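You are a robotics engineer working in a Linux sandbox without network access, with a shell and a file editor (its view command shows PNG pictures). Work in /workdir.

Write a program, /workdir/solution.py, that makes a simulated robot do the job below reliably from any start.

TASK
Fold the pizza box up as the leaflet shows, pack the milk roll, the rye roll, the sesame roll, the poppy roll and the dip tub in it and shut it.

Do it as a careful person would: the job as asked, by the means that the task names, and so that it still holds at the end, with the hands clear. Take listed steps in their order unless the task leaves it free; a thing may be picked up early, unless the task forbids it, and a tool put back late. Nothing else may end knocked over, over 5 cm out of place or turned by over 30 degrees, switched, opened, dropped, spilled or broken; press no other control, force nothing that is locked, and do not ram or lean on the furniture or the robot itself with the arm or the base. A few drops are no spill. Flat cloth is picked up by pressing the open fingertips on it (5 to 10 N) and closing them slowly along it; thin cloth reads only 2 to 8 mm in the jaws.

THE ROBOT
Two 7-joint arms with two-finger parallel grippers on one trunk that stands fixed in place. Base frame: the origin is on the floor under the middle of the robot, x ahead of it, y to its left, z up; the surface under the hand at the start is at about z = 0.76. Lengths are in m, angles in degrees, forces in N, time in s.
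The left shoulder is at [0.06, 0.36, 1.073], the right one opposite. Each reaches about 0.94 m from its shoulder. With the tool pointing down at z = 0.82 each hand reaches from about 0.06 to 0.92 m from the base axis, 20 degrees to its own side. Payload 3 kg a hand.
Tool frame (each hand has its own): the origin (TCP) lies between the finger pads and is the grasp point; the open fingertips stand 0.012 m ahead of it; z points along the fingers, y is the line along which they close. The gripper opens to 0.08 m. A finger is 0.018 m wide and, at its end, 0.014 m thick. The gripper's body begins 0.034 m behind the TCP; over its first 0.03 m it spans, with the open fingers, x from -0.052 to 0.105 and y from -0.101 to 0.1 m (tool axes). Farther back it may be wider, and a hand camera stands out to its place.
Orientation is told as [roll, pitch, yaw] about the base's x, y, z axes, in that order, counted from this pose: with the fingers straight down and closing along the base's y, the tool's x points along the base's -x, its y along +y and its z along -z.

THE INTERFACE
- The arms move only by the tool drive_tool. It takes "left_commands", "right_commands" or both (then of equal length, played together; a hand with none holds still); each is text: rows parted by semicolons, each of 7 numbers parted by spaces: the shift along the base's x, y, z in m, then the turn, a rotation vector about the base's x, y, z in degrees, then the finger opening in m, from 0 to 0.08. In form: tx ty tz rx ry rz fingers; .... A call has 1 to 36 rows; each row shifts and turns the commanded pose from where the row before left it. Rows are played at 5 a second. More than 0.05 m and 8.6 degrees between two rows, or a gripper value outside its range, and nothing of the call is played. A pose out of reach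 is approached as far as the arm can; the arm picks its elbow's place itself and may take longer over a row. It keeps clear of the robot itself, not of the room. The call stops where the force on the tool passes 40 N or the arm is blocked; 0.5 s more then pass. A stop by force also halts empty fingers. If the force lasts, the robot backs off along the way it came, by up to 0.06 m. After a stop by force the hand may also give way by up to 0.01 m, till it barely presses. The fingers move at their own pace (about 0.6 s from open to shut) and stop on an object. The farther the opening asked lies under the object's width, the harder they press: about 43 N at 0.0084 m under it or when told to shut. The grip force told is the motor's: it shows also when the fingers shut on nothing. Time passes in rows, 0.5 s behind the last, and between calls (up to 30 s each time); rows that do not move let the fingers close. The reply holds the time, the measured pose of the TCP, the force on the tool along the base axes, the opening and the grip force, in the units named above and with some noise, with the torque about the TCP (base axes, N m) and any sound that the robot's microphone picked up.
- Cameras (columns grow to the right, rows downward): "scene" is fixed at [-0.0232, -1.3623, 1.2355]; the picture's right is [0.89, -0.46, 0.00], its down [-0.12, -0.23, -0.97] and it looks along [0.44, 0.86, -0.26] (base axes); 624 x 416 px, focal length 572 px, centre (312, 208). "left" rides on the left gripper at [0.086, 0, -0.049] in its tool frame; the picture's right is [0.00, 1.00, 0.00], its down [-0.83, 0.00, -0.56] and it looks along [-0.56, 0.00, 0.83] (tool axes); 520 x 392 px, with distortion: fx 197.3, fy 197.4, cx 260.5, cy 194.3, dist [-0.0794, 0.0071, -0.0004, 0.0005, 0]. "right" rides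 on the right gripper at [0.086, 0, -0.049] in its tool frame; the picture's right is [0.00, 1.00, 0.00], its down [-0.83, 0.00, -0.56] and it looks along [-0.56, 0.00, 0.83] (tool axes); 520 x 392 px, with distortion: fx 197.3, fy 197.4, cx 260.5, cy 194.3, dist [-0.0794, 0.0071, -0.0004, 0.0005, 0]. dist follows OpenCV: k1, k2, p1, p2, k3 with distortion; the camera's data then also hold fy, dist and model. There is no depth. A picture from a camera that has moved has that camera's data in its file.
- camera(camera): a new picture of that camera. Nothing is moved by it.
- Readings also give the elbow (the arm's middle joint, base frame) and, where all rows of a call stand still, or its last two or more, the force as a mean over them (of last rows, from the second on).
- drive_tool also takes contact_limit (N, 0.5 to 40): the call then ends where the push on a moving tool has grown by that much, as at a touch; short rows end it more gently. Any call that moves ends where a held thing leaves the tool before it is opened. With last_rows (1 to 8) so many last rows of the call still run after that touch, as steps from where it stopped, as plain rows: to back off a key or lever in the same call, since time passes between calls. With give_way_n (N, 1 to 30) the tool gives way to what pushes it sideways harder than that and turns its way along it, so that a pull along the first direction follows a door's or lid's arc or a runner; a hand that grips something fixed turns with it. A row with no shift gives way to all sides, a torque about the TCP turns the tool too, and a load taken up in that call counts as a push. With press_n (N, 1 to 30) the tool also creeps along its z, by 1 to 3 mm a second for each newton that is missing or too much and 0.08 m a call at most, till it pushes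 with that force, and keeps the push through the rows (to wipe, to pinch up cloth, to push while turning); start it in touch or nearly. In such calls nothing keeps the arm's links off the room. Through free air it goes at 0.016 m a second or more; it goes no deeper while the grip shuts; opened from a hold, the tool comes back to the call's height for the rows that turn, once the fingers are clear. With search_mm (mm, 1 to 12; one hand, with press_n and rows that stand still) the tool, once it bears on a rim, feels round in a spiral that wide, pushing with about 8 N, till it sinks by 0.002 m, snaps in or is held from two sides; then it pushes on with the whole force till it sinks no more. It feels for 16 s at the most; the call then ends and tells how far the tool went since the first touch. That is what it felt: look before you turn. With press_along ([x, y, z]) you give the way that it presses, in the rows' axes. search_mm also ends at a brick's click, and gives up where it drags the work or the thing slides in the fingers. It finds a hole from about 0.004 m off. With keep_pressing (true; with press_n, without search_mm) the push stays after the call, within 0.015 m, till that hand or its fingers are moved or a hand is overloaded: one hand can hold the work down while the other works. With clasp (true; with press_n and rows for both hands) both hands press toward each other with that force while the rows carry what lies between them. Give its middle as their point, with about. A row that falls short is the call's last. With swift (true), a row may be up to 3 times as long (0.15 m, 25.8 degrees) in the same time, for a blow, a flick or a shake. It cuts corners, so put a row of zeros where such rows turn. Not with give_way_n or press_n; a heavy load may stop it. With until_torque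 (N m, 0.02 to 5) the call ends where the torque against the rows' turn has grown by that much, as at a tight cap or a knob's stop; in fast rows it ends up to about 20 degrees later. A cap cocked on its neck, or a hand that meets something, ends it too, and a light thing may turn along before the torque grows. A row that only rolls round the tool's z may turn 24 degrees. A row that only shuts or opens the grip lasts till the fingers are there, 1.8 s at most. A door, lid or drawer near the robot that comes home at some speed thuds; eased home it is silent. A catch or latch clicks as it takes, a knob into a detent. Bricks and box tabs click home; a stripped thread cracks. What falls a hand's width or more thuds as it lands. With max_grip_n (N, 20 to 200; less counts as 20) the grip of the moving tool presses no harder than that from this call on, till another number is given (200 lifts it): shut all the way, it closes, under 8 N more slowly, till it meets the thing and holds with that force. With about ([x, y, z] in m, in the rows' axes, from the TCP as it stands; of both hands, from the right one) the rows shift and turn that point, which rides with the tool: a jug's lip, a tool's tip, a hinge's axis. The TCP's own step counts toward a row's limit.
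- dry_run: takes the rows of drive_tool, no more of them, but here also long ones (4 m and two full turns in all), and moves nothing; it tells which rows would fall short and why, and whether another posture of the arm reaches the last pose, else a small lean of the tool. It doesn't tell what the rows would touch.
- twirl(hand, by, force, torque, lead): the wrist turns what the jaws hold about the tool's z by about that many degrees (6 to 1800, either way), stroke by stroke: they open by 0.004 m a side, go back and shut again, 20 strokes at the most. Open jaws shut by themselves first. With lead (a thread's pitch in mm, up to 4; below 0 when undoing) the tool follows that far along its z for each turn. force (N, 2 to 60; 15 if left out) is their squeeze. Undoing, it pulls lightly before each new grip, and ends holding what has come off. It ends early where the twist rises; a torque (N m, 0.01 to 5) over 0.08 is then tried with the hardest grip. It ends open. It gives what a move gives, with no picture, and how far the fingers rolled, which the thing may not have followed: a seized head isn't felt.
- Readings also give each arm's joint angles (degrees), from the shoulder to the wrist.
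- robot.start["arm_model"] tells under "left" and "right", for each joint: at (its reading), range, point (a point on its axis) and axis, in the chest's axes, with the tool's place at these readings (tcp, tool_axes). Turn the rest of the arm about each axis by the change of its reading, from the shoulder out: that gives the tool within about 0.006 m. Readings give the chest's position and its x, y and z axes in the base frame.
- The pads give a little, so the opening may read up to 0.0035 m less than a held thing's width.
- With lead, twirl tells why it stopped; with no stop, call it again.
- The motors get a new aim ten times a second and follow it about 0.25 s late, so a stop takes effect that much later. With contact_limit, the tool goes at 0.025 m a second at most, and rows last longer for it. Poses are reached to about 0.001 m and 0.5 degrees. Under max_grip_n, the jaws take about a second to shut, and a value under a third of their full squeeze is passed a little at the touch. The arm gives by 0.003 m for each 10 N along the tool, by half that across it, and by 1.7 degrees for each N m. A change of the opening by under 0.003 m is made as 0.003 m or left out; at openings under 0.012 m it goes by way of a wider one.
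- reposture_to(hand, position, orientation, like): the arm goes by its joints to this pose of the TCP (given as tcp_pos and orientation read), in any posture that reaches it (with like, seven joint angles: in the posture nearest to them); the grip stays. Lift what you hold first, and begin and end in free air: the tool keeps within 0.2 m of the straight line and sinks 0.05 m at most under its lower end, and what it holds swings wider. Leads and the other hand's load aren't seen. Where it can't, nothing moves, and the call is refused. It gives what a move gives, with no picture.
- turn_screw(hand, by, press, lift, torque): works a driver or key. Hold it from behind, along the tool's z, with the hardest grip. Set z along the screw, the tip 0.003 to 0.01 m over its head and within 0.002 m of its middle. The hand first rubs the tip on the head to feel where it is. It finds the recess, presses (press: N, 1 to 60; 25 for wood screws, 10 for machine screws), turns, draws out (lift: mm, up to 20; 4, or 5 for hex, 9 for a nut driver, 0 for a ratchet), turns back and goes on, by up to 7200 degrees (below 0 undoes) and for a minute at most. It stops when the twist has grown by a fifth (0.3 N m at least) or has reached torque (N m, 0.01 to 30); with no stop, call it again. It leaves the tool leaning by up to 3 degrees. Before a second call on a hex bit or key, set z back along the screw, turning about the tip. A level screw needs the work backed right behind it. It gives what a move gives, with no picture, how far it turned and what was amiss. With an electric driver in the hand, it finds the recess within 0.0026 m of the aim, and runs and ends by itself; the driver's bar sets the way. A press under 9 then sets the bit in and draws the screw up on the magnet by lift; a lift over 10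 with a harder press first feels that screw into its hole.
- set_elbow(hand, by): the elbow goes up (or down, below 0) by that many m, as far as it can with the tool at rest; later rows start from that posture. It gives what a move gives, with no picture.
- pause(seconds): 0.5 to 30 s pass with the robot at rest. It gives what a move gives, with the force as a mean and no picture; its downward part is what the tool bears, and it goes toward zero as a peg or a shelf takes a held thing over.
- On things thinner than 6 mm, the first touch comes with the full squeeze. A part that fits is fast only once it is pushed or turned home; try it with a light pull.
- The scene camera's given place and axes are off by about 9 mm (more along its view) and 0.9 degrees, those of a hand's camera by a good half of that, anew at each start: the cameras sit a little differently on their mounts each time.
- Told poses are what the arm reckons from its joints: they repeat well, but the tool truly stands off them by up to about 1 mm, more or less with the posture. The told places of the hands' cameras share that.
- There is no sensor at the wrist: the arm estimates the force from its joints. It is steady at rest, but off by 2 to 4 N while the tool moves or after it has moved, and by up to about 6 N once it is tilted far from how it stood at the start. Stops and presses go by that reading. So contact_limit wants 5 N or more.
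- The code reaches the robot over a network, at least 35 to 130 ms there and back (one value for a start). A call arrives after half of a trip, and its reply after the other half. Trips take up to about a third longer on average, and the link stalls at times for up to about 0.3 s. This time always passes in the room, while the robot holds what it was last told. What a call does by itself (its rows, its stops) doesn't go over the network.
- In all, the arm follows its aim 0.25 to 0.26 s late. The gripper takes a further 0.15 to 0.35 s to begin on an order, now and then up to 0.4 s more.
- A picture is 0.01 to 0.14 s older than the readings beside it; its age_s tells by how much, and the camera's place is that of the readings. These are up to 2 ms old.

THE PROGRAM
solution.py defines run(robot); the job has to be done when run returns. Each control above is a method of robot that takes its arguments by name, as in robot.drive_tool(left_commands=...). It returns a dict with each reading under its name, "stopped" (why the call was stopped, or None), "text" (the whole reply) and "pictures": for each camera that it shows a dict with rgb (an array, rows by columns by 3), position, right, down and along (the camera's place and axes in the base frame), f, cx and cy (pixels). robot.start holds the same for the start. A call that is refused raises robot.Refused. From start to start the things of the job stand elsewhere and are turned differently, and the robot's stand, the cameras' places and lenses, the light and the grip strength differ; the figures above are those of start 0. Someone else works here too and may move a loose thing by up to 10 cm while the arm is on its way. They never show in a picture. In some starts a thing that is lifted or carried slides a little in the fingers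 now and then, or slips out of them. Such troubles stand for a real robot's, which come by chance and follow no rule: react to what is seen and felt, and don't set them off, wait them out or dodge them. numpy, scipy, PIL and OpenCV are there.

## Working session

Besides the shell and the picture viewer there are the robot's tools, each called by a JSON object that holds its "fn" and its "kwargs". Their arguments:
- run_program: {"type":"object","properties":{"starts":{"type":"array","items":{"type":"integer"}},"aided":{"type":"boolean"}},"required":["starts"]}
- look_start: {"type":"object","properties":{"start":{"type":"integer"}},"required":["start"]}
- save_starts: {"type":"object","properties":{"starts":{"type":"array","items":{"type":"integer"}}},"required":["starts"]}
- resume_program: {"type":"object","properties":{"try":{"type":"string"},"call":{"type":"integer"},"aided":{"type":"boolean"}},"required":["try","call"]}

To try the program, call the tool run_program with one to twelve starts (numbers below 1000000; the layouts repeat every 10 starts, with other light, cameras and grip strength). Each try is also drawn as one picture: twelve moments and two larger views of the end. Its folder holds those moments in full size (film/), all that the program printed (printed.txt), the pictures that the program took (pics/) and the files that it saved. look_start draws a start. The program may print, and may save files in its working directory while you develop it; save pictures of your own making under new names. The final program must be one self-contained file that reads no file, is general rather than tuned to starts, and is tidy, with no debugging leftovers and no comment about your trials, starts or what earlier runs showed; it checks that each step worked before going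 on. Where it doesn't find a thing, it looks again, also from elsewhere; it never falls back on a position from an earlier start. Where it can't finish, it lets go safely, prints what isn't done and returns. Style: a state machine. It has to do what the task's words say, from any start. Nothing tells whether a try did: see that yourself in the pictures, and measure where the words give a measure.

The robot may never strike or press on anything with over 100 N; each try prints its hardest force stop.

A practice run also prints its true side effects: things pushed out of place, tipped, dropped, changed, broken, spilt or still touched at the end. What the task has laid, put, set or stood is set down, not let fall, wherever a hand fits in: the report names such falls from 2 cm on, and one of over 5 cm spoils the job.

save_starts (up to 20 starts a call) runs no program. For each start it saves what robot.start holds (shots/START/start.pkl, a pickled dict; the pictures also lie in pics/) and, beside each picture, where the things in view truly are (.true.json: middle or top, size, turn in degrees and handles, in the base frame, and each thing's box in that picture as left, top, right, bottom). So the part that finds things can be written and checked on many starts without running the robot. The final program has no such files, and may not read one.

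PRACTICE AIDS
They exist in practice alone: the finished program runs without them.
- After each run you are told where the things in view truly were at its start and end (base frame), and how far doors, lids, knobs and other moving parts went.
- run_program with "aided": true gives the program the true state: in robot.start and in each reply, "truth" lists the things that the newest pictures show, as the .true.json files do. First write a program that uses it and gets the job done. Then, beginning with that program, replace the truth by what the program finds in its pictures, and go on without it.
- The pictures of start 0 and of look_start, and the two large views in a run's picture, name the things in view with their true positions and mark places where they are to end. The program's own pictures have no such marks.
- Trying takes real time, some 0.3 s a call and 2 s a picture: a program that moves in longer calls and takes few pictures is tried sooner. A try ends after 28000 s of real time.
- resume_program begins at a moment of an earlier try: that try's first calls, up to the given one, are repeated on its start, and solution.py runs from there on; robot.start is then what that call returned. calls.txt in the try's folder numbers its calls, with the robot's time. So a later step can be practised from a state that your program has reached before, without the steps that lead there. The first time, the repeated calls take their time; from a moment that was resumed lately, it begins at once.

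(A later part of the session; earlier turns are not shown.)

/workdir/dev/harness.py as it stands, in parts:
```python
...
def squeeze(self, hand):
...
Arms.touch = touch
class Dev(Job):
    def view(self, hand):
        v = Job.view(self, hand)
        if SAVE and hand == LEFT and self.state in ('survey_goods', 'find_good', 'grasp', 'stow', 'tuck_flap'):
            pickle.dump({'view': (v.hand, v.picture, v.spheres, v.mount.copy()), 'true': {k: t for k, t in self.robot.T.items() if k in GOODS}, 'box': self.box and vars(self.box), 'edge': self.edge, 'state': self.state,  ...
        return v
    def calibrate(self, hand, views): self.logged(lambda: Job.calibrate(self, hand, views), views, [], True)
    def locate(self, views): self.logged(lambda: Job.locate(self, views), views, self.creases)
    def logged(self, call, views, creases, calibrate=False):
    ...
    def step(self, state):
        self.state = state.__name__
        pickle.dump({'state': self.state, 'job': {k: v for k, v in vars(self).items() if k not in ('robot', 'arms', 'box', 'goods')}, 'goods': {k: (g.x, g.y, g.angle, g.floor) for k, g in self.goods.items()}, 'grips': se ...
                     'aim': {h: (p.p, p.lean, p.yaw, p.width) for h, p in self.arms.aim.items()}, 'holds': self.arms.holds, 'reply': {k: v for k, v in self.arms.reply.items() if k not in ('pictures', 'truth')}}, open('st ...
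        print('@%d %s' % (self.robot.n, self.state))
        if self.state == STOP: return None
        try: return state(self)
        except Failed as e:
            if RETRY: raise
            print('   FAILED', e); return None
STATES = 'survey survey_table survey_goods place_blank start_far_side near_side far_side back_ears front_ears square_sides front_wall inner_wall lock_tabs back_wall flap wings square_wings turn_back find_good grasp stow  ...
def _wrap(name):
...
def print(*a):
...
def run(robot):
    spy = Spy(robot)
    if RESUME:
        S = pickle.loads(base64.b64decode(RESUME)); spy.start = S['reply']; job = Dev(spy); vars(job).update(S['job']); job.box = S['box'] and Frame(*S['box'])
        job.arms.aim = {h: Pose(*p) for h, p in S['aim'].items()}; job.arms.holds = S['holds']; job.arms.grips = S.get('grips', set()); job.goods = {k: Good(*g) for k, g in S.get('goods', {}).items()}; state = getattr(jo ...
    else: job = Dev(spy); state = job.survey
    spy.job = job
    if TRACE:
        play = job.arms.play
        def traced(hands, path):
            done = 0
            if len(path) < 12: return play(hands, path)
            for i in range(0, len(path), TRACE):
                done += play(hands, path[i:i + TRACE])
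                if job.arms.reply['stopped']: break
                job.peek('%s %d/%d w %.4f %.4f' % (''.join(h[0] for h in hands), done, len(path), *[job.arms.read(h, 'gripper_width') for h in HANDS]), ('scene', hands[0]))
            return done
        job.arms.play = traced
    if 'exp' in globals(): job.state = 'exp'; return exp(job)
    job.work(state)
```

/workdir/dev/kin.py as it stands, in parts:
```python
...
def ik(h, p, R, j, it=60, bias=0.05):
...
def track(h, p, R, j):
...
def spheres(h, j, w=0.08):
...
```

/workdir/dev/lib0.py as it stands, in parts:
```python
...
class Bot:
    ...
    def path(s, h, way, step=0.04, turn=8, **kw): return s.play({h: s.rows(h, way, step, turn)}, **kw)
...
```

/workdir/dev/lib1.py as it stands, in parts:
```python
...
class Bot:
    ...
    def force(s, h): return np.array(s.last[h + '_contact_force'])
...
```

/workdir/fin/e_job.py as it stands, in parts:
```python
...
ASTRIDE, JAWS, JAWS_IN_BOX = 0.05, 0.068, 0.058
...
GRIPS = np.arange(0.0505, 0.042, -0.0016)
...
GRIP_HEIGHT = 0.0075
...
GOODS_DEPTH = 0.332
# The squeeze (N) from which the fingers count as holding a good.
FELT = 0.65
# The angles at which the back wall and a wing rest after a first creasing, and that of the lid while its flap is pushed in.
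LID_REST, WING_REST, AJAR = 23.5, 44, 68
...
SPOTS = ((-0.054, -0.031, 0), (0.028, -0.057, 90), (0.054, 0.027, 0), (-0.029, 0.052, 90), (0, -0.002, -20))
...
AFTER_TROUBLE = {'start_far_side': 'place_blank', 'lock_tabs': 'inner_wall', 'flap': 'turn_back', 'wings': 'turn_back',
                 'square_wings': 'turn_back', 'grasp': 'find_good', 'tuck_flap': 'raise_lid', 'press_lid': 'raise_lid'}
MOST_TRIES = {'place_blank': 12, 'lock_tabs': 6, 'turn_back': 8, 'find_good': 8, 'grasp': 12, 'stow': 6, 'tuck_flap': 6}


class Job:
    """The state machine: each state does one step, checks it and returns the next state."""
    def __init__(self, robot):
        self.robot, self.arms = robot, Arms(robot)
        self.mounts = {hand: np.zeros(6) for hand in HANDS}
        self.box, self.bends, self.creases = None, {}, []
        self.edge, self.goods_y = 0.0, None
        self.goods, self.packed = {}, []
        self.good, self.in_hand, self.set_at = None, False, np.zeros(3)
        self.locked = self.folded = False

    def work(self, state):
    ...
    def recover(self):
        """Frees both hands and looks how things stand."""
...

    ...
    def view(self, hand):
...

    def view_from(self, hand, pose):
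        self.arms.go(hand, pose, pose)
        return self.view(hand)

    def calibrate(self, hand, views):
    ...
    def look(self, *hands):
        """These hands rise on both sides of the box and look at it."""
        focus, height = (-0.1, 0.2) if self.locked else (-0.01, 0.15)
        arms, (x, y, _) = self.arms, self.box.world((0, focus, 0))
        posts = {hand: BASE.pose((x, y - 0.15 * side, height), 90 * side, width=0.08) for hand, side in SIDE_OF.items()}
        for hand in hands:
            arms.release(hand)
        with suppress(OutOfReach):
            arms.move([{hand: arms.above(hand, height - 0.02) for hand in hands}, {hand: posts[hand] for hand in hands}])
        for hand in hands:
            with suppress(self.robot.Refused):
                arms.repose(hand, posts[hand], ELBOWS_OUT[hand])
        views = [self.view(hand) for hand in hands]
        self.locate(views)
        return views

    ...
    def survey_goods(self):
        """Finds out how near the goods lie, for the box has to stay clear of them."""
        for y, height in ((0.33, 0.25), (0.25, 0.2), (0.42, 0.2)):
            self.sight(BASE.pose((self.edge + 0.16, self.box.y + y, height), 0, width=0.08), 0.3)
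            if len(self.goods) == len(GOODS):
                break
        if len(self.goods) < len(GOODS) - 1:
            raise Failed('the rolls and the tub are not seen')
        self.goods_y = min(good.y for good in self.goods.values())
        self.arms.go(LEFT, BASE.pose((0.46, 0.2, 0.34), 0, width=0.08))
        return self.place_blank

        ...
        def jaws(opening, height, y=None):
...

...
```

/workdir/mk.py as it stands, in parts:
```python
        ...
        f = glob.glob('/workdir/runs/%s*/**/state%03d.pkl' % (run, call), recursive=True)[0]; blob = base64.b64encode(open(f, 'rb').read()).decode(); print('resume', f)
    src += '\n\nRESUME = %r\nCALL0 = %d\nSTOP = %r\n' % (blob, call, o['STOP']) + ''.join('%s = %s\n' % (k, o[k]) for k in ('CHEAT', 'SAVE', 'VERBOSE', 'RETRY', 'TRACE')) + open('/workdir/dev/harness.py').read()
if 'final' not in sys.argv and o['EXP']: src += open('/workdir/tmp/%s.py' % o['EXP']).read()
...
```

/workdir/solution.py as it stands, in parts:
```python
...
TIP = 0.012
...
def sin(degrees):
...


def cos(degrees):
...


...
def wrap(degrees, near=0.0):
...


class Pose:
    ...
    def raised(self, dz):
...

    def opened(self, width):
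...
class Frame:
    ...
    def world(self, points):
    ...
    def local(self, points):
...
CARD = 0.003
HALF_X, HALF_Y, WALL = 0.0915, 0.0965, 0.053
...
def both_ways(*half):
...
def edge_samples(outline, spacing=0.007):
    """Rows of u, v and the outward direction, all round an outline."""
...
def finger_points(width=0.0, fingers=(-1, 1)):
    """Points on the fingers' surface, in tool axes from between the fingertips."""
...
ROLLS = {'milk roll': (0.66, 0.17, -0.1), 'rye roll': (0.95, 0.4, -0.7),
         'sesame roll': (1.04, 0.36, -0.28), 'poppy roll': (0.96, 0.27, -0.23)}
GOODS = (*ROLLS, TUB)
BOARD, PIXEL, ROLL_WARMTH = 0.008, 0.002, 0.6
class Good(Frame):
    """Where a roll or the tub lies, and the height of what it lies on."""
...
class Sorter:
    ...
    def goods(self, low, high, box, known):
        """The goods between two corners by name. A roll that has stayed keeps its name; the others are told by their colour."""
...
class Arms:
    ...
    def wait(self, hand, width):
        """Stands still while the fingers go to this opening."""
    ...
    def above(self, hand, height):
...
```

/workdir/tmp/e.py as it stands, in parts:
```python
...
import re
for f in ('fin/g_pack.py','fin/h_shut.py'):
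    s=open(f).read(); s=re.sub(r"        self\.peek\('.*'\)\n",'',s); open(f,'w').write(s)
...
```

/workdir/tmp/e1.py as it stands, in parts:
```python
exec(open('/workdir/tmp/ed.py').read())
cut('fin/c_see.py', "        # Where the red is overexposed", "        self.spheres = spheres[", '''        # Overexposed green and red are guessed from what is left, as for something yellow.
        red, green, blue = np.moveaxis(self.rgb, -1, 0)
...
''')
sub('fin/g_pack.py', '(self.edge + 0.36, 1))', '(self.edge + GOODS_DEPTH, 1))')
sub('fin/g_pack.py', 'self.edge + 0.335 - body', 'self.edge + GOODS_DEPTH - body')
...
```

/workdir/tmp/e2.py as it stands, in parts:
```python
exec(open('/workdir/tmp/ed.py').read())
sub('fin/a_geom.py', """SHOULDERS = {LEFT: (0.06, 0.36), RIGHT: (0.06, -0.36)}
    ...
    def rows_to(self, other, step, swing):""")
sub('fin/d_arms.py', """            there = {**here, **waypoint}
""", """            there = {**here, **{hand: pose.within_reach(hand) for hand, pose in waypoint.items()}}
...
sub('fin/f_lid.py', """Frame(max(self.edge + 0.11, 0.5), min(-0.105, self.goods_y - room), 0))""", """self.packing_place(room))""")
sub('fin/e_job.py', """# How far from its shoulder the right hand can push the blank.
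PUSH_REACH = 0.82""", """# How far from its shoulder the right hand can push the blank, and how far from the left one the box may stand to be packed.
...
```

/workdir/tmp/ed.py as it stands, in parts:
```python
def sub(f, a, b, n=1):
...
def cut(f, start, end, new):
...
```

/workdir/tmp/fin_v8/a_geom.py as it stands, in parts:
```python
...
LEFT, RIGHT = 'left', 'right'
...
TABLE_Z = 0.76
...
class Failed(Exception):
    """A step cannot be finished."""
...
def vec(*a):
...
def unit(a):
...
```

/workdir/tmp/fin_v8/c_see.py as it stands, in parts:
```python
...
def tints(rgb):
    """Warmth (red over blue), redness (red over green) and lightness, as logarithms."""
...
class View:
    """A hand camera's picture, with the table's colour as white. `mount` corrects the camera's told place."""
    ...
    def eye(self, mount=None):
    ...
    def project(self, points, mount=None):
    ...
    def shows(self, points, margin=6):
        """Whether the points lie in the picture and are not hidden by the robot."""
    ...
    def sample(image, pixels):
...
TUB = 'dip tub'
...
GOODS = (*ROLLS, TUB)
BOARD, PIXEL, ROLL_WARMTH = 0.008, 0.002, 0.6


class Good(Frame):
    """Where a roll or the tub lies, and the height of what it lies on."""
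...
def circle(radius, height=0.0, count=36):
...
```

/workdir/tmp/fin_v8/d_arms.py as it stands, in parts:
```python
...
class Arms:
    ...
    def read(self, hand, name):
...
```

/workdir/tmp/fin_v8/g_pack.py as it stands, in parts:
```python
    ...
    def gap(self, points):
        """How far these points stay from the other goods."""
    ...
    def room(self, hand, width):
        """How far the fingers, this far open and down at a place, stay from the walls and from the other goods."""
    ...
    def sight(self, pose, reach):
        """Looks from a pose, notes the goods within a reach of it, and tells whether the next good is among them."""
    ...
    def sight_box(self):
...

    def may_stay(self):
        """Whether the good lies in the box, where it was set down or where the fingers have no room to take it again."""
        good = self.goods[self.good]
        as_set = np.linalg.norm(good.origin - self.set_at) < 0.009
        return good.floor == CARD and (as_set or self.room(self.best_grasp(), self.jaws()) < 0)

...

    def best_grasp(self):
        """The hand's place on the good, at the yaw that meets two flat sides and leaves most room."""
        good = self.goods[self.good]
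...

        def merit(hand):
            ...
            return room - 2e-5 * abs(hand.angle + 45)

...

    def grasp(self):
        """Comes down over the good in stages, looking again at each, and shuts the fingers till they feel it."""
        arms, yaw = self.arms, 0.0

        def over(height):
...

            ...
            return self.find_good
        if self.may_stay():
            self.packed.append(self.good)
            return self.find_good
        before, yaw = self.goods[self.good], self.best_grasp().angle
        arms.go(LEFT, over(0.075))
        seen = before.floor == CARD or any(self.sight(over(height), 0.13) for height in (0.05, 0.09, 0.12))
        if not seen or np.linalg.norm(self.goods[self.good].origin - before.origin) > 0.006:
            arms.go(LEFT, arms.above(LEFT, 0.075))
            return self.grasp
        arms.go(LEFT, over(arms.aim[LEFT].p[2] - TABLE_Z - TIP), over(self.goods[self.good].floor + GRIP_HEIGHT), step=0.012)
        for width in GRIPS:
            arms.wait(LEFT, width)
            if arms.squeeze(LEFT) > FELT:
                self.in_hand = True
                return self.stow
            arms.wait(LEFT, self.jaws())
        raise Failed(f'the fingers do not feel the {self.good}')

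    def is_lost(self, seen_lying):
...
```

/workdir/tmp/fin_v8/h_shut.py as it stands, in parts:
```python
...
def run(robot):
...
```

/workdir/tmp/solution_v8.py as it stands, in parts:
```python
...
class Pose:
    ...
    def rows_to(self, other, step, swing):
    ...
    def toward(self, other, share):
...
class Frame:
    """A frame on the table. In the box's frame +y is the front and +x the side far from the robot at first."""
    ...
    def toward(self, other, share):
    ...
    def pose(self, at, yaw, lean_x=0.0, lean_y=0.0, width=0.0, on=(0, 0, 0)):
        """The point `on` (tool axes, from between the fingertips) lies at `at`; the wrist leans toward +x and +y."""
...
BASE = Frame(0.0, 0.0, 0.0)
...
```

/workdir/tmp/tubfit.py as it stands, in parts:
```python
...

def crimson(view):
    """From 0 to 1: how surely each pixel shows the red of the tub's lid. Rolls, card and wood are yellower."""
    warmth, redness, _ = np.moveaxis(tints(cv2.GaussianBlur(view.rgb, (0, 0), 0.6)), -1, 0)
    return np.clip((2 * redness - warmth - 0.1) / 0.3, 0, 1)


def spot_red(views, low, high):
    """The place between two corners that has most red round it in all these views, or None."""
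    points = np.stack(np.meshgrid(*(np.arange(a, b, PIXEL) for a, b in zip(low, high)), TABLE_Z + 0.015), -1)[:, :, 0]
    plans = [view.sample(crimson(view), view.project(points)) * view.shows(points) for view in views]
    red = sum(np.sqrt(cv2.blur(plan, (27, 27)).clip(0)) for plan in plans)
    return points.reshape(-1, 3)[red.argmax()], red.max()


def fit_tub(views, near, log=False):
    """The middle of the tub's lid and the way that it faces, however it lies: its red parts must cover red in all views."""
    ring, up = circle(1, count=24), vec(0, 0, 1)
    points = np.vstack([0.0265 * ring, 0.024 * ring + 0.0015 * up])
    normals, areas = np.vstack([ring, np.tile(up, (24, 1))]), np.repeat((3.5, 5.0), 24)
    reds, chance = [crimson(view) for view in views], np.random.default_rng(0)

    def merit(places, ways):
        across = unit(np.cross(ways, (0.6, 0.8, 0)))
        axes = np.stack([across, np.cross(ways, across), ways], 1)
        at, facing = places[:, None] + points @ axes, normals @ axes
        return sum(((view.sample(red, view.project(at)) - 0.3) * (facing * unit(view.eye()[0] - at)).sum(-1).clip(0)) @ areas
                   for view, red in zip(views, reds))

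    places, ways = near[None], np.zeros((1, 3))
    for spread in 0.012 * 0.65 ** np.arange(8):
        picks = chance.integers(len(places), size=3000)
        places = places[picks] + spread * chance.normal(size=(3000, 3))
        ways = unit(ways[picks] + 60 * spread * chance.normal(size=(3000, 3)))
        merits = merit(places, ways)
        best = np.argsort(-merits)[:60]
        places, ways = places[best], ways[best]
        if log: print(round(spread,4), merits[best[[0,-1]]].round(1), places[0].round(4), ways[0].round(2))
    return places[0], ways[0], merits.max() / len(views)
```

View /workdir/tmp/v.png

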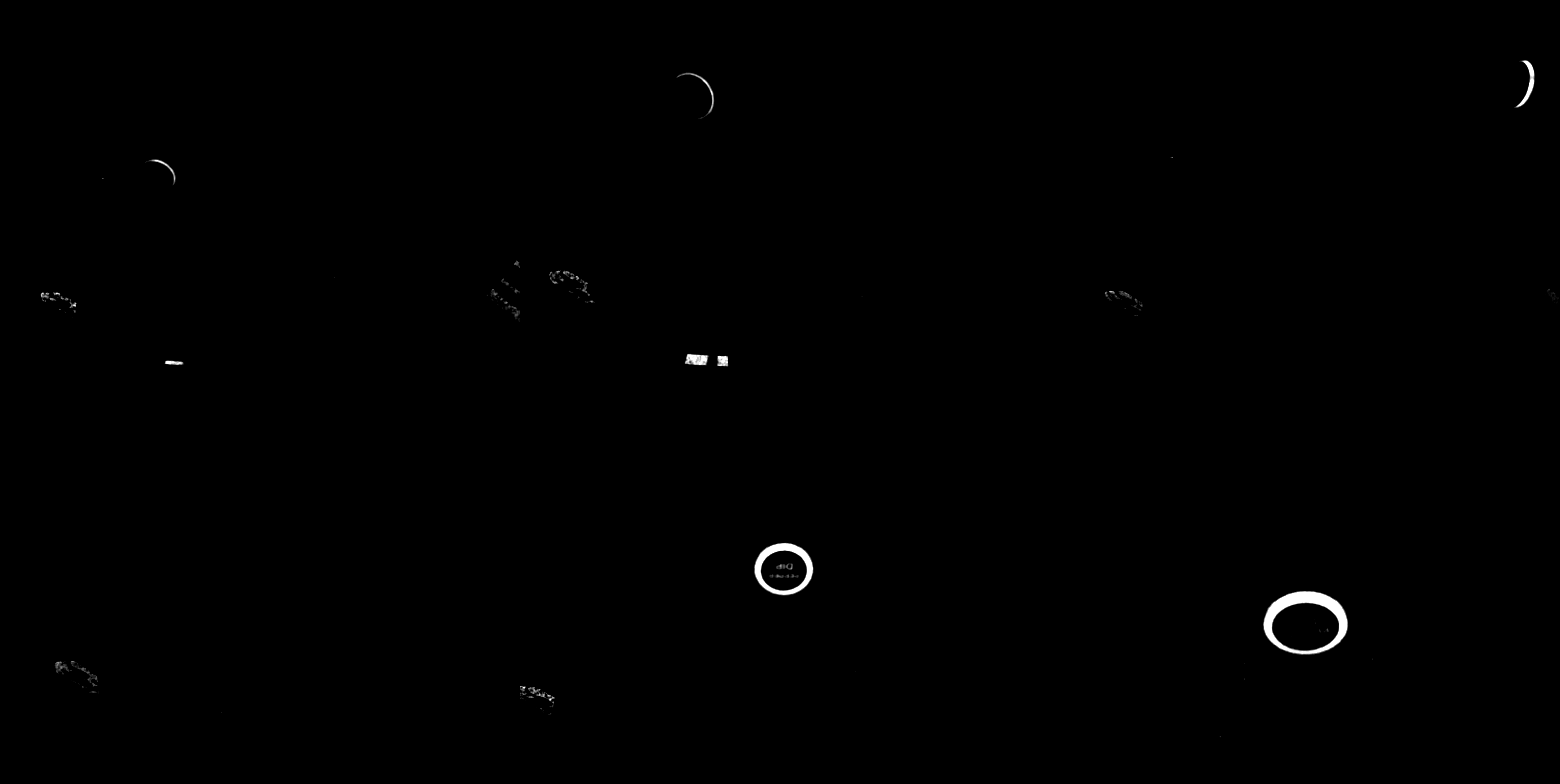

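```bash
cd /workdir && cat > tmp/t2.py <<'E'
import sys; sys.path.insert(0,'/workdir/tmp')
from tubfit import *
import json,pickle,glob,collections
from PIL import Image
from multiprocessing import Pool
def c_log(view,floor=0.0,lo=0.1,span=0.3):
    warmth, redness, _ = np.moveaxis(tints(cv2.GaussianBlur(view.rgb, (0, 0), 0.7)+floor), -1, 0)
    return np.clip((np.minimum(redness,2 * redness - warmth) - lo) / span, 0, 1)
def c_lin(view):
    r,g,b=np.moveaxis(cv2.GaussianBlur(view.rgb, (0, 0), 0.7),-1,0)
    return np.clip((np.minimum(r-g,r+1.5*b-2.5*g)/(g+0.25)-0.06)/0.2,0,1)
F={'log':c_log,'logf':lambda v:c_log(v,0.15,0.08,0.2),'lin':c_lin}
def level(view,f,low,high,tub):
    P=np.stack(np.meshgrid(*(np.arange(a,b,PIXEL) for a,b in zip(low,high)),TABLE_Z+0.015),-1)[:,:,0]
    plan=view.sample(f(view),view.project(P))*view.shows(P); near=np.linalg.norm(P[...,:2]-tub[:2],axis=-1)<0.065
    return cv2.blur(plan*~near,(27,27)).max(), cv2.blur(plan*near,(27,27)).max()
def one(run):
    out=collections.defaultdict(list); tub=None
    for fn in sorted(glob.glob(run+'/goods*.pkl')):
        d=pickle.load(open(fn,'rb'))
        if 'dip tub' in d['true']: tub=np.array(d['true']['dip tub']['centre'])
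        if tub is None or d['hand'][0][2]<0.88 or d['state']=='tuck_flap' or not d.get('edge'): continue
        v=View(*d['view'],d['edge'])
        for k,f in F.items(): out[k].append((level(v,f,(d['edge'],d['box']['y']-0.12),(d['edge']+0.332,d['box']['y']+0.6),tub)[0],fn[-7:-4]))
    return run.split('/')[-1],{k:max(v) for k,v in out.items()}
if __name__=='__main__':
    runs=[r for r in sorted(glob.glob('/workdir/runs/1[1-4]*_start*')) if len(glob.glob(r+'/goods*.pkl'))>10]
    seen={}; [seen.__setitem__(r.split('start')[1],r) for r in runs]
    R=[r for r in Pool(8).map(one,list(seen.values())) if r[1]]
    print(len(R),'starts')
    for k in F: print(k,[(n,round(float(o[k][0]),3),o[k][1]) for n,o in sorted(R,key=lambda r:-r[1][k][0])[:7]], 'median',np.median([o[k][0] for n,o in R]).round(4))
    def load(run,n,blur):
        d=json.load(open(f'/workdir/runs/{run}/pics/{n}_left.json')); d={k:(np.array(v) if isinstance(v,list) else v) for k,v in d.items()}
        d['rgb']=np.array(Image.open(f'/workdir/runs/{run}/pics/{n}_left.png').convert('RGB'))
        if blur: d['rgb']=cv2.GaussianBlur(d['rgb'],(0,0),blur)
        return View(LEFT,d,np.array([[9,9,9,.01]]),np.zeros(6),0.4)
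    for blur in (0,1,1.6):
        print('inverted, blur',blur,{k:[round(float(level(load('151_start7908',n,blur),f,(0.4,-0.2),(0.73,0.4),vec(0.593,0.022,0))[1]),3) for n in (512,514,516,518,520)] for k,f in F.items()})
E
time python tmp/t2.py
```

```text
23 starts
log [('124_start3094', 0.006, '411'), ('115_start3090', 0.005, '380'), ('124_start3032', 0.004, '402'), ('124_start3026', 0.004, '377'), ('124_start3023', 0.003, '409'), ('115_start3088', 0.002, '399'), ('115_start3036', 0.002, '394')] median 0.0016
logf [('124_start3094', 0.001, '336'), ('115_start3090', 0.001, '383'), ('115_start3054', 0.001, '353'), ('124_start3026', 0.001, '413'), ('115_start3084', 0.001, '353'), ('124_start3023', 0.001, '319'), ('137_start3075', 0.001, '523')] median 0.0002
lin [('124_start3023', 0.002, '376'), ('115_start3054', 0.0, '353'), ('115_start3090', 0.0, '383'), ('124_start3094', 0.0, '408'), ('124_start3026', 0.0, '413'), ('137_start3075', 0.0, '523'), ('115_start3084', 0.0, '353')] median 0.0
inverted, blur 0 {'log': [0.039, 0.031, 0.084, 0.023, 0.012], 'logf': [0.041, 0.035, 0.088, 0.023, 0.013], 'lin': [0.041, 0.036, 0.087, 0.023, 0.012]}
inverted, blur 1 {'log': [0.026, 0.017, 0.064, 0.01, 0.004], 'logf': [0.028, 0.02, 0.07, 0.01, 0.005], 'lin': [0.029, 0.022, 0.069, 0.01, 0.005]}
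inverted, blur 1.6 {'log': [0.013, 0.008, 0.042, 0.003, 0.001], 'logf': [0.015, 0.009, 0.047, 0.003, 0.001], 'lin': [0.015, 0.011, 0.046, 0.003, 0.001]}
real	0m14.664s
user	0m21.404s
sys	0m3.682s
```

```bash
cd /workdir && cat > tmp/t3.py <<'E'
import sys; sys.path[:0]=['/workdir/tmp','/workdir/dev']
from solution_v8 import *
import kin
def go(j,a,b):
    n=a.rows_to(b,0.03,6); worst=0
    for i in range(1,n+1):
        p=a.toward(b,i/n); j,e,r=kin.track('left',p.p,p.axes,j); worst=max(worst,e*1000+r)
    return j,worst
for yaw in (60,75,90,-180,-200,-225):
    out=[]
    for edge,gy in ((0.35,0.086),(0.35,0.14),(0.4,-0.012),(0.4,0.13),(0.5,0.0),(0.5,0.12)):
        f=Frame(edge+0.13,gy+0.06,yaw); a=BASE.pose((f.x,f.y,0.1),0)
        j,_,_=kin.ik('left',a.p,a.axes,(10,20,15,130,0,40,25.))
        b=f.pose((0,0,0.08),0); j,w1=go(j,a,b); j7=j[6]
        c=f.pose((0,0,0.036),0,lean_x=68); j,w2=go(j,b,c)
        S=kin.spheres('left',j); arm=[i for i,n in enumerate(S[2]) if n in('fore','fore2','wrist','link7','elbow')]
        out.append('%.0f/%.0f j7 %.0f low %.3f far %.2f m%.0f'%(w1,w2,j7,(S[0][arm,2]-S[1][arm]).min()-TABLE_Z,(S[0][:,0]+S[1]).max()-edge,np.minimum(j-kin.LO,kin.HI-j).min()))
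    print(yaw,' | '.join(out))
E
python tmp/t3.py
```

```text
60 0/0 j7 89 low 0.041 far 0.30 m53 | 0/0 j7 82 low 0.041 far 0.30 m53 | 0/0 j7 97 low 0.041 far 0.30 m53 | 0/0 j7 81 low 0.041 far 0.30 m56 | 0/0 j7 90 low 0.041 far 0.30 m40 | 0/0 j7 78 low 0.041 far 0.30 m43
75 0/0 j7 104 low 0.041 far 0.25 m45 | 0/0 j7 97 low 0.041 far 0.25 m44 | 0/0 j7 112 low 0.041 far 0.25 m56 | 0/0 j7 96 low 0.041 far 0.25 m53 | 0/0 j7 105 low 0.041 far 0.25 m46 | 0/0 j7 93 low 0.041 far 0.25 m49
90 0/0 j7 119 low 0.041 far 0.23 m37 | 0/0 j7 112 low 0.041 far 0.23 m37 | 0/0 j7 119 low 0.041 far 0.23 m49 | 0/0 j7 111 low 0.041 far 0.23 m45 | 0/0 j7 119 low 0.041 far 0.23 m49 | 0/0 j7 108 low 0.041 far 0.23 m54
-180 0/0 j7 -149 low 0.041 far 0.13 m23 | 0/0 j7 -157 low 0.041 far 0.13 m16 | 0/0 j7 -139 low 0.041 far 0.13 m34 | 0/81 j7 -157 low 0.041 far 0.15 m0 | 0/0 j7 -147 low 0.007 far 0.13 m1 | 0/65 j7 -158 low 0.038 far 0.15 m0
-200 0/182 j7 -169 low 0.039 far 0.16 m0 | 0/262 j7 -177 low 0.041 far 0.14 m0 | 0/106 j7 -160 low 0.041 far 0.16 m0 | 0/280 j7 -177 low 0.004 far 0.05 m0 | 0/116 j7 -167 low 0.026 far 0.15 m0 | 0/198 j7 -178 low -0.014 far 0.08 m0
-225 0/201 j7 -194 low -0.004 far 0.13 m0 | 0/174 j7 -202 low -0.012 far 0.11 m0 | 0/180 j7 -185 low -0.018 far 0.10 m0 | 0/139 j7 -202 low -0.027 far 0.12 m0 | 0/97 j7 -192 low -0.038 far 0.14 m0 | 0/62 j7 -203 low -0.041 far 0.15 m0
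```

```bash
cd /workdir && python - <<'E'
exec(open('/workdir/tmp/ed.py').read())
sub('fin/c_see.py', '''BOARD, PIXEL, ROLL_WARMTH = 0.008, 0.002, 0.6
''', '''BOARD, PIXEL, ROLL_WARMTH = 0.008, 0.002, 0.6
# The tub's rims, from the middle of its lid: the lid's radius, the foot's radius and how far below the foot lies.
TUB_LID, TUB_FOOT, TUB_DEPTH = 0.0265, 0.021, 0.0245
''')
s=open('fin/c_see.py').read().rstrip('\n')+'''


def crimson(view):
    """From 0 to 1: how surely each pixel shows the red of the tub's lid. Rolls, card and wood are yellower."""
    red, green, blue = np.moveaxis(cv2.GaussianBlur(view.rgb, (0, 0), 0.7), -1, 0)
    return np.clip((np.minimum(red - green, red + 1.5 * blue - 2.5 * green) / (green + 0.25) - 0.06) / 0.2, 0, 1)


def reddest(views, low, high):
    """The place between two corners that has most of the lid's red round it."""
    points = np.stack(np.meshgrid(*(np.arange(a, b, PIXEL) for a, b in zip(low, high)), TABLE_Z + 0.02), -1)[:, :, 0]
    plans = [view.sample(crimson(view), view.project(points)) * view.shows(points) for view in views]
    red = sum(np.sqrt(cv2.GaussianBlur(plan, (0, 0), 0.02 / PIXEL).clip(0)) for plan in plans)
    if red.max() < 0.1:
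        raise Failed(f'the {TUB} is not seen')
    return points.reshape(-1, 3)[red.argmax()]


def across(ways):
    """For each direction, three axes as rows of which it is the last."""
    first = unit(np.cross(ways, (0.6, 0.8, 0)))
    return np.stack([first, np.cross(ways, first), ways], -2)


def fit_tub(views, near):
    """The middle of the tub's lid and the way that it faces: of ever closer guesses, the one whose red parts cover most red."""
    ring, up = circle(1, count=24), np.tile(vec(0, 0, 1), (24, 1))
    points, normals = np.vstack([TUB_LID * ring, 0.024 * ring + 0.0015 * up]), np.vstack([3.5 * ring, 5 * up])
    reds, chance = [crimson(view) - 0.3 for view in views], np.random.default_rng(0)
    lids, ways = near[None], np.zeros((1, 3))
    for spread in 0.014 * 0.68 ** np.arange(9):
        picks = chance.integers(len(lids), size=6000)
        lids = lids[picks] + spread * chance.normal(size=(len(picks), 3))
        ways = unit(ways[picks] + 60 * spread * chance.normal(size=lids.shape))
        at, areas = lids[:, None] + points @ across(ways), normals @ across(ways)
        merits = sum((view.sample(red, view.project(at)) * (areas * unit(view.eye()[0] - at)).sum(-1).clip(0)).sum(1)
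                     for view, red in zip(views, reds))
        best = np.argsort(-merits)[:100]
        lids, ways = lids[best], ways[best]
    if merits.max() < 0:
        raise Failed(f'the views of the {TUB} do not agree')
    return lids[0], ways[0]


'''
old=open('fin/c_see.py').read(); print(repr(old[-120:]), repr(open('fin/d_arms.py').read()[:60]), repr(open('fin/g_pack.py').read()[-100:]), repr(open('fin/h_shut.py').read()[:90]))
open('fin/c_see.py','w').write(s.rstrip('\n')+old[len(old.rstrip('\n')):])
E
```

```text
'le(radius / PIXEL, count=18))\n    return np.array([cv2.warpAffine(plan, shift, plan.shape[1::-1]) for shift in shifts])\n' '\n\n# --------------------------------------------------------' 'ight(self.arms.aim[LEFT], 0.012)):\n            self.set_down(self.spot())\n        return self.grasp\n' '\n    # ------------------------------------------------------------ shutting\n\n    def at_f'
```

```bash
cd /workdir && python - <<'E'
exec(open('/workdir/tmp/ed.py').read())
sub('fin/e_job.py', '''# The squeeze (N) from which the fingers count as holding a good.
FELT = 0.65
''', '''# The squeeze (N) from which the fingers count as holding a good, and as holding the tub firmly enough to turn it.
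FELT, FIRM = 0.65, 2.0
# How far the hand can lean over the board, camera up, and at what yaw.
MOST_LEAN, LEAN_YAW = 68, 68
''')
sub('fin/e_job.py', """'grasp': 'find_good', 'tuck_flap'""", """'grasp': 'find_good', 'find_tub': 'find_good',
                 'tuck_flap'""")
sub('fin/e_job.py', """'grasp': 12, 'stow': 6, 'tuck_flap': 6}""", """'grasp': 12, 'stow': 6,
              'find_tub': 10, 'turn_tub': 7, 'tuck_flap': 6}""")
sub('fin/e_job.py', '''        self.edge, self.goods_y = 0.0, None
''', '''        self.edge, self.goods_y, self.board = 0.0, None, None
''')
sub('fin/e_job.py', '''        self.good, self.in_hand, self.set_at = None, False, np.zeros(3)
''', '''        self.good, self.in_hand, self.set_at, self.tub_goal = None, False, np.zeros(3), None
''')
sub('fin/e_job.py', '''        self.arms.go(hand, pose, pose)
        return self.view(hand)
''', '''        with suppress(OutOfReach):
            self.arms.go(hand, pose, pose)
        return self.view(hand)
''')
sub('fin/e_job.py', '''        self.goods_y = min(good.y for good in self.goods.values())
''', '''        self.goods_y = min(good.y for good in self.goods.values())
        self.board = np.mean([(good.x, good.y) for name, good in self.goods.items() if name != TUB], 0)
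''')
cut('fin/g_pack.py', '    def may_stay(self):', '    def best_grasp(self):', '''    def search_posts(self):
        places = [(self.edge + x, self.goods_y + y) for x, y in ((0.14, 0.05), (0.25, 0.0), (0.2, 0.2), (0.1, -0.05), (0.27, -0.15))]
        return [BASE.pose((x, y, 0.2), 0, width=JAWS) for x, y in places + [(self.box.x + 0.06, self.box.y)]]

    def find_good(self):
        """Chooses the next good. If its place is not known, looks for it in the box and over the table."""
        self.good = next((name for name in GOODS if name not in self.packed), None)
        if self.good is None:
            return self.raise_lid
        self.arms.go(LEFT, self.arms.above(LEFT, 0.12))
        if self.good == TUB and TUB not in self.goods:
            return self.find_tub
        if self.good in self.goods or self.sight_box() or any(self.sight(post, 0.22) for post in self.search_posts()):
            return self.grasp
        raise Failed(f'the {self.good} is not seen')

    def tick_off(self):
        self.packed.append(self.good)
        return self.find_good

''')
sub('fin/g_pack.py', '''        """Comes down over the good in stages, looking again at each, and shuts the fingers till they feel it."""
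''', '''        """Comes down over the good in stages, looking again at each, and takes it.

        A good in the box stays if it lies where it was set down, or where the fingers have no room to take it again."""
''')
sub('fin/g_pack.py', '''        if self.may_stay():
            self.packed.append(self.good)
            return self.find_good
        before, yaw = self.goods[self.good], self.best_grasp().angle
''', '''        before, yaw = self.goods[self.good], self.best_grasp().angle
        if before.floor == CARD:
            as_set = np.linalg.norm(before.origin - self.set_at) < 0.009
            if self.good == TUB and not as_set:
                return self.find_tub
            if as_set or self.room(self.best_grasp(), self.jaws()) < 0:
                return self.tick_off()
''')
sub('fin/g_pack.py', '''        for width in GRIPS:
            arms.wait(LEFT, width)
            if arms.squeeze(LEFT) > FELT:
                self.in_hand = True
                return self.stow
            arms.wait(LEFT, self.jaws())
        raise Failed(f'the fingers do not feel the {self.good}')
''', '''        self.take(FELT)
        return self.stow

    def take(self, force):
        """Shuts the fingers a little farther each time, till they feel the good with this force."""
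        for width in GRIPS:
            self.arms.wait(LEFT, width)
            self.in_hand = self.arms.squeeze(LEFT) > force
            if self.in_hand:
                return
            self.arms.wait(LEFT, self.jaws())
        raise Failed(f'the fingers do not feel the {self.good}')
''')
open('fin/g_tub.py','w').write('''
    # ------------------------------------------------------------ a tub that has fallen over

    def clearance(self, pose):
        """How far the hand at a pose stays from the box's walls, the packed rolls and the leaflet."""
        palm = edge_samples(both_ways((-0.032, 0.1), (0.032, 0.1), (0.032, 0.025), (0.105, 0.025)), 0.004)[:, :2]
        hand = np.vstack([finger_points(pose.width), np.insert(palm, 2, -0.046, 1)])
        points = pose.p + (hand + (0, 0, TIP)) @ pose.axes.T
        x, y, z = self.box.local(points).T
        walls = np.maximum(np.abs(np.maximum(abs(x) - HALF_X, abs(y) - 0.093)) - 0.004, 4 * (z - WALL - 0.002))
        rolls = self.gap(np.column_stack([points[:, :2], TABLE_Z + 4 * (z - 0.026).clip(0)]))
        return min(walls.min(), rolls, self.edge + GOODS_DEPTH - points[:, 0].max())

    def tub_grasp(self, lid, way):
        """The best pose across the lid, and by how much the lid is then tilted from the palm toward the camera."""
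        height = max(lid[2] - TABLE_Z + np.interp(-way[2], (0.35, 1), (-0.012, 0.006)), CARD + GRIP_HEIGHT)
        poses = [Frame(*lid[:2], yaw).pose((0, 0, height), 0, lean_x=lean, width=self.jaws())
                 for yaw in range(-235, 91, 5) for lean in (0, -15)]

        def tilt(pose):
            return wrap(np.degrees(np.arctan2(way @ pose.axes[:, 0], -way @ pose.axes[:, 2])), 30)

        def merit(pose):
            skew = abs(way @ pose.axes[:, 1])
            return min(self.clearance(pose), 0.005) - 0.01 * skew - (skew > 0.4) - 2e-5 * abs(tilt(pose)) - 0.004 * (tilt(pose) < -40)

        best = max(poses, key=merit)
        return best, tilt(best)

    def find_tub(self):
        """Finds out how the tub lies, by its red lid. Unless it stands upright, takes it across the lid."""
        arms = self.arms
        if TUB in self.goods:
            near = self.goods.pop(TUB).origin
        else:
            views = [self.view_from(LEFT, post) for post in self.search_posts()]
            near = reddest(views, (self.edge, self.box.y - 0.1), (self.edge + GOODS_DEPTH, self.goods_y + 0.35))
        views = [self.view_from(LEFT, BASE.pose((min(near[0] + x, self.edge + 0.28), near[1] + y, 0.13), 0, width=JAWS))
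                 for x, y in ((0.04, -0.07), (-0.02, 0.0), (0.04, 0.07), (0.09, 0.0))]
        lid, way = fit_tub(views, reddest(views, near[:2] - 0.08, near[:2] + 0.08))
        rims = lid + np.vstack([circle(TUB_LID), circle(TUB_FOOT, -TUB_DEPTH)]) @ across(way)
        in_box, top = (np.abs(self.box.local(lid)[:2]) < (HALF_X, HALF_Y)).all(), rims[:, 2].max() - TABLE_Z
        self.goods[TUB] = Good(*lid[:2], 0, CARD if in_box else 0.0)
        if way[2] > cos(12) and top < 0.04:
            return self.tick_off() if in_box else self.grasp
        grasp, tilt = self.tub_grasp(lid, way)
        if self.clearance(grasp) < 0:
            if in_box and top < WALL + 0.003:
                return self.tick_off()
            raise Failed(f'the fingers have no room at the fallen {TUB}')
        arms.over(LEFT, grasp.raised(0.045))
        arms.go(LEFT, grasp, step=0.012)
        self.take(FIRM)
        lean = np.clip(tilt - 10, 0, MOST_LEAN) if tilt < MOST_LEAN + 103 else 0
        goal = Frame(*self.board, LEAN_YAW).pose((0, 0, 0), 0, lean_x=lean, width=arms.aim[LEFT].width)
        lowest = (goal.p + (rims - grasp.p) @ grasp.axes @ goal.axes.T)[:, 2].min()
        self.tub_goal = goal.raised(TABLE_Z + BOARD + 0.0015 - lowest)
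        return self.turn_tub

    def turn_tub(self):
        """Lets the tub down on the board, as near to upright as a lean of the hand brings it. The next look tells how it settles."""
        arms, goal = self.arms, self.tub_goal
        over_board = BASE.pose((*self.board, 0.09), LEAN_YAW, width=goal.width)
        arms.go(LEFT, arms.above(LEFT, 0.1), step=0.015)
        arms.go(LEFT, over_board, goal.raised(0.045), step=0.025)
        if arms.squeeze(LEFT) > FELT:
            arms.go(LEFT, goal, step=0.008)
            self.goods[TUB] = Good(*self.board, 0, BOARD)
        else:
            del self.goods[TUB]
        self.in_hand = False
        arms.wait(LEFT, 0.075)
        arms.go(LEFT, goal.raised(0.08).opened(0.075), over_board.raised(0.04).opened(JAWS), step=0.02)
        return self.find_tub
''')
sub('dev/harness.py', "find_good grasp stow raise_lid", "find_good grasp stow find_tub turn_tub raise_lid")
sub('dev/harness.py', "('survey_goods', 'find_good', 'grasp', 'stow', 'tuck_flap')", "('survey_goods', 'find_good', 'grasp', 'stow', 'tuck_flap', 'find_tub', 'exp')")
sub('dev/harness.py', "if k not in ('robot', 'arms', 'box', 'goods')}", "if k not in ('robot', 'arms', 'box', 'goods', 'tub_goal')}")
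sub('dev/harness.py', "class Dev(Job):", '''_fit_tub = fit_tub
def fit_tub(views, near):
    lid, way = _fit_tub(views, near); t = JOB[0].robot.T.get(TUB)
    print('   ! tub', JOB[0].robot.n, 'at', np.round(lid - 0.0115 * way, 3), 'tilt %.0f heading %.0f' % (np.degrees(np.arccos(way[2])), np.degrees(np.arctan2(way[1], way[0]))), t and 'err %s tilt %.0f' % (np.round(1000 * (lid - 0.0115 * way - t['centre'])), t['tilt']))
    return lid, way
JOB = []
class Dev(Job):
    def tub_grasp(self, lid, way):
        pose, tilt = Job.tub_grasp(self, lid, way); print('   ! tub grasp yaw %.0f lean %.0f tilt %.0f clear %.1f skew %.2f' % (pose.yaw, np.degrees(np.arccos(pose.lean[2, 2])), tilt, 1000 * self.clearance(pose), way @ pose.axes[:, 1])); return pose, tilt''')
sub('dev/harness.py', "    spy.job = job\n", "    spy.job = job; JOB.append(job)\n")
E
python mk.py STOP=raise_lid RETRY=1 VERBOSE=0 && cat > tmp/t4.py <<'E'
import sys,pickle,time; sys.path.insert(0,'/workdir')
import solution as S
from solution import *
class R: 
    start=pickle.load(open(sorted(__import__('glob').glob('/workdir/shots/0/start.pkl'))[0],'rb')); Refused=Exception
j=Job(R); j.edge=0.4; j.box=Frame(0.511,-0.107,0); j.good=TUB
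j.goods={n:Good(*j.box.world((x,y,0))[:2],0,CARD) for n,(x,y,_) in zip(ROLLS,SPOTS)}
def way(t,h): return vec(sin(t)*cos(h),sin(t)*sin(h),cos(t))
for name,lid,w,fl in (('inv by wall',(0.593,0.022,0.7615),way(177,0),0),('inv mid wall',(0.52,0.02,0.7615),way(177,0),0),('inv free',(0.53,0.18,0.7695),way(176,100),0),('inv in box',(0.511,-0.109,0.7645),way(177,0),CARD),
   *[('side %d'%h,(0.55,0.15,0.794),way(77,h),0) for h in range(-180,180,45)],*[('side box %d'%h,(0.511+0.012*cos(h),-0.109+0.012*sin(h),0.789),way(77,h),CARD) for h in range(-180,0,30)],('on rolls',(0.52,-0.08,0.81),way(20,40),CARD)):
    j.goods[TUB]=Good(*lid[:2],0,fl); t=time.time(); p,tilt=j.tub_grasp(vec(*lid),w)
    sys.stdout.write('%-14s yaw %5.0f lean %2.0f tilt %4.0f clear %5.1f skew %.2f tips %.4f  %.2fs\n'%(name,p.yaw,np.degrees(np.arccos(p.lean[2,2])),tilt,1000*j.clearance(p),w@p.axes[:,1],p.p[2]-0.772,time.time()-t))
E
cd tmp && python t4.py
```

```text
inv by wall    yaw  -130 lean 15 tilt  163 clear   7.0 skew 0.04 tips 0.0101  0.59s
inv mid wall   yaw  -110 lean 15 tilt  164 clear   5.4 skew 0.05 tips 0.0101  0.59s
inv free       yaw   -80 lean 15 tilt  161 clear 100.6 skew 0.00 tips 0.0150  0.59s
inv in box     yaw  -195 lean  0 tilt  177 clear   5.9 skew -0.01 tips 0.0105  0.59s
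side -180      yaw     0 lean 15 tilt   62 clear  60.0 skew -0.00 tips 0.0216  0.60s
side -135      yaw    45 lean 15 tilt   62 clear  60.4 skew -0.00 tips 0.0216  0.58s
side -90       yaw    90 lean 15 tilt   62 clear  46.7 skew -0.00 tips 0.0216  0.59s
side -45       yaw  -225 lean 15 tilt   62 clear  60.4 skew -0.00 tips 0.0216  0.60s
side 0         yaw  -180 lean 15 tilt   62 clear  60.0 skew 0.00 tips 0.0216  0.59s
side 45        yaw  -135 lean 15 tilt   62 clear  77.2 skew 0.00 tips 0.0216  0.59s
side 90        yaw   -90 lean 15 tilt   62 clear  82.0 skew 0.00 tips 0.0216  0.60s
side 135       yaw   -45 lean 15 tilt   62 clear  77.2 skew 0.00 tips 0.0216  0.60s
side box -180  yaw   -15 lean  0 tilt   77 clear  -4.8 skew -0.25 tips 0.0170  0.60s
side box -150  yaw    30 lean 15 tilt   62 clear  -9.7 skew 0.00 tips 0.0166  0.57s
side box -120  yaw    70 lean  0 tilt   77 clear  -5.0 skew 0.17 tips 0.0170  0.57s
side box -90   yaw    75 lean  0 tilt   77 clear  -4.8 skew -0.25 tips 0.0170  0.57s
side box -60   yaw  -235 lean 15 tilt   62 clear  -9.7 skew 0.08 tips 0.0166  0.59s
side box -30   yaw  -195 lean  0 tilt   77 clear  -5.4 skew 0.25 tips 0.0170  0.58s
on rolls       yaw  -140 lean  0 tilt   20 clear  17.3 skew 0.00 tips 0.0380  0.57s
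```

```bash
cd /workdir && python - <<'E'
exec(open('/workdir/tmp/ed.py').read())
sub('fin/e_job.py', """'grasp': 'find_good', 'find_tub': 'find_good',
                 'tuck_flap'""", """'grasp': 'find_good', 'tuck_flap'""")
sub('fin/g_tub.py', "            del self.goods[TUB]\n", "            self.goods.pop(TUB, None)\n")
E
cat > tmp/x70.py <<'E'


def exp(job):
    """Packs all; then takes the tub out again and again, lets it fall near the wall or over the rolls, and has the program recover."""
    arms = job.arms
    if not RESUME: job.work(job.survey)
    else: job.work(getattr(job, pickle.loads(base64.b64decode(RESUME))['state']))
    rng = np.random.default_rng(int(1e4 * job.box.x) + int(1e4 * job.edge))
    def report(tag):
        job.state = 'exp'; job.view_from(LEFT, job.box.pose((0, 0.03, 0.15), -90, width=JAWS)); t = job.robot.T.get(TUB)
        print('   ! ' + tag, job.robot.n, TUB in job.packed, t and '%s tilt %.0f' % (np.round(1000 * job.box.local(t['centre'])), t['tilt'])); return t
    for kind in ('wall', 'tumble', 'wall', 'tumble', 'inside'):
        t = report('result')
        if TUB not in job.packed or not t or t['tilt'] > 8 or np.linalg.norm(job.box.local(t['centre'])[:2]) > 0.008: return
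        job.packed.remove(TUB); job.good = TUB; job.goods[TUB] = Good(*t['centre'][:2], 0, CARD)
        def at(p, w, lean=0, yaw=-20): return Frame(*p[:2], yaw).pose((0, 0, p[2]), 0, lean_x=lean, width=w)
        arms.over(LEFT, at((*t['centre'][:2], 0.05), JAWS_IN_BOX)); arms.go(LEFT, at((*t['centre'][:2], CARD + GRIP_HEIGHT), JAWS_IN_BOX), step=0.012)
        job.take(FELT); w = arms.aim[LEFT].width; arms.go(LEFT, arms.above(LEFT, 0.09), step=0.015)
        if kind == 'wall': p, lean = (*job.box.world((rng.uniform(-0.03, 0.08), 0.093 + rng.uniform(0.006, 0.02), 0))[:2], 0.08), 0
        if kind == 'tumble': p, lean = (job.board[0] + rng.uniform(-0.02, 0.08), job.board[1] + rng.uniform(-0.03, 0.05), 0.09), -rng.uniform(35, 45) if rng.random() < 0.4 else rng.uniform(75, 110)
        if kind == 'inside': p, lean = (*job.box.world((rng.uniform(0, 0.05), rng.uniform(0.02, 0.085), 0))[:2], 0.08), 0
        yaw = rng.uniform(40, 75) if lean > 0 else -20
        if lean > 80: p = (*p[:2], 0.14)
        arms.go(LEFT, at((*p[:2], max(p[2], 0.1)), w, 0, yaw), at(p, w, lean, yaw), step=0.025)
        arms.wait(LEFT, 0.075); arms.wait(LEFT, 0.075); arms.go(LEFT, at((*p[:2], 0.15), 0.075, lean, yaw), at((*p[:2], 0.15), JAWS, 0, yaw))
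        job.in_hand, job.set_at = False, np.zeros(3); report('fell ' + kind)
        job.work(job.grasp)
    report('result')
E
python mk.py STOP=raise_lid RETRY=1 VERBOSE=0 EXP=x70
```

```text
(no output)
```

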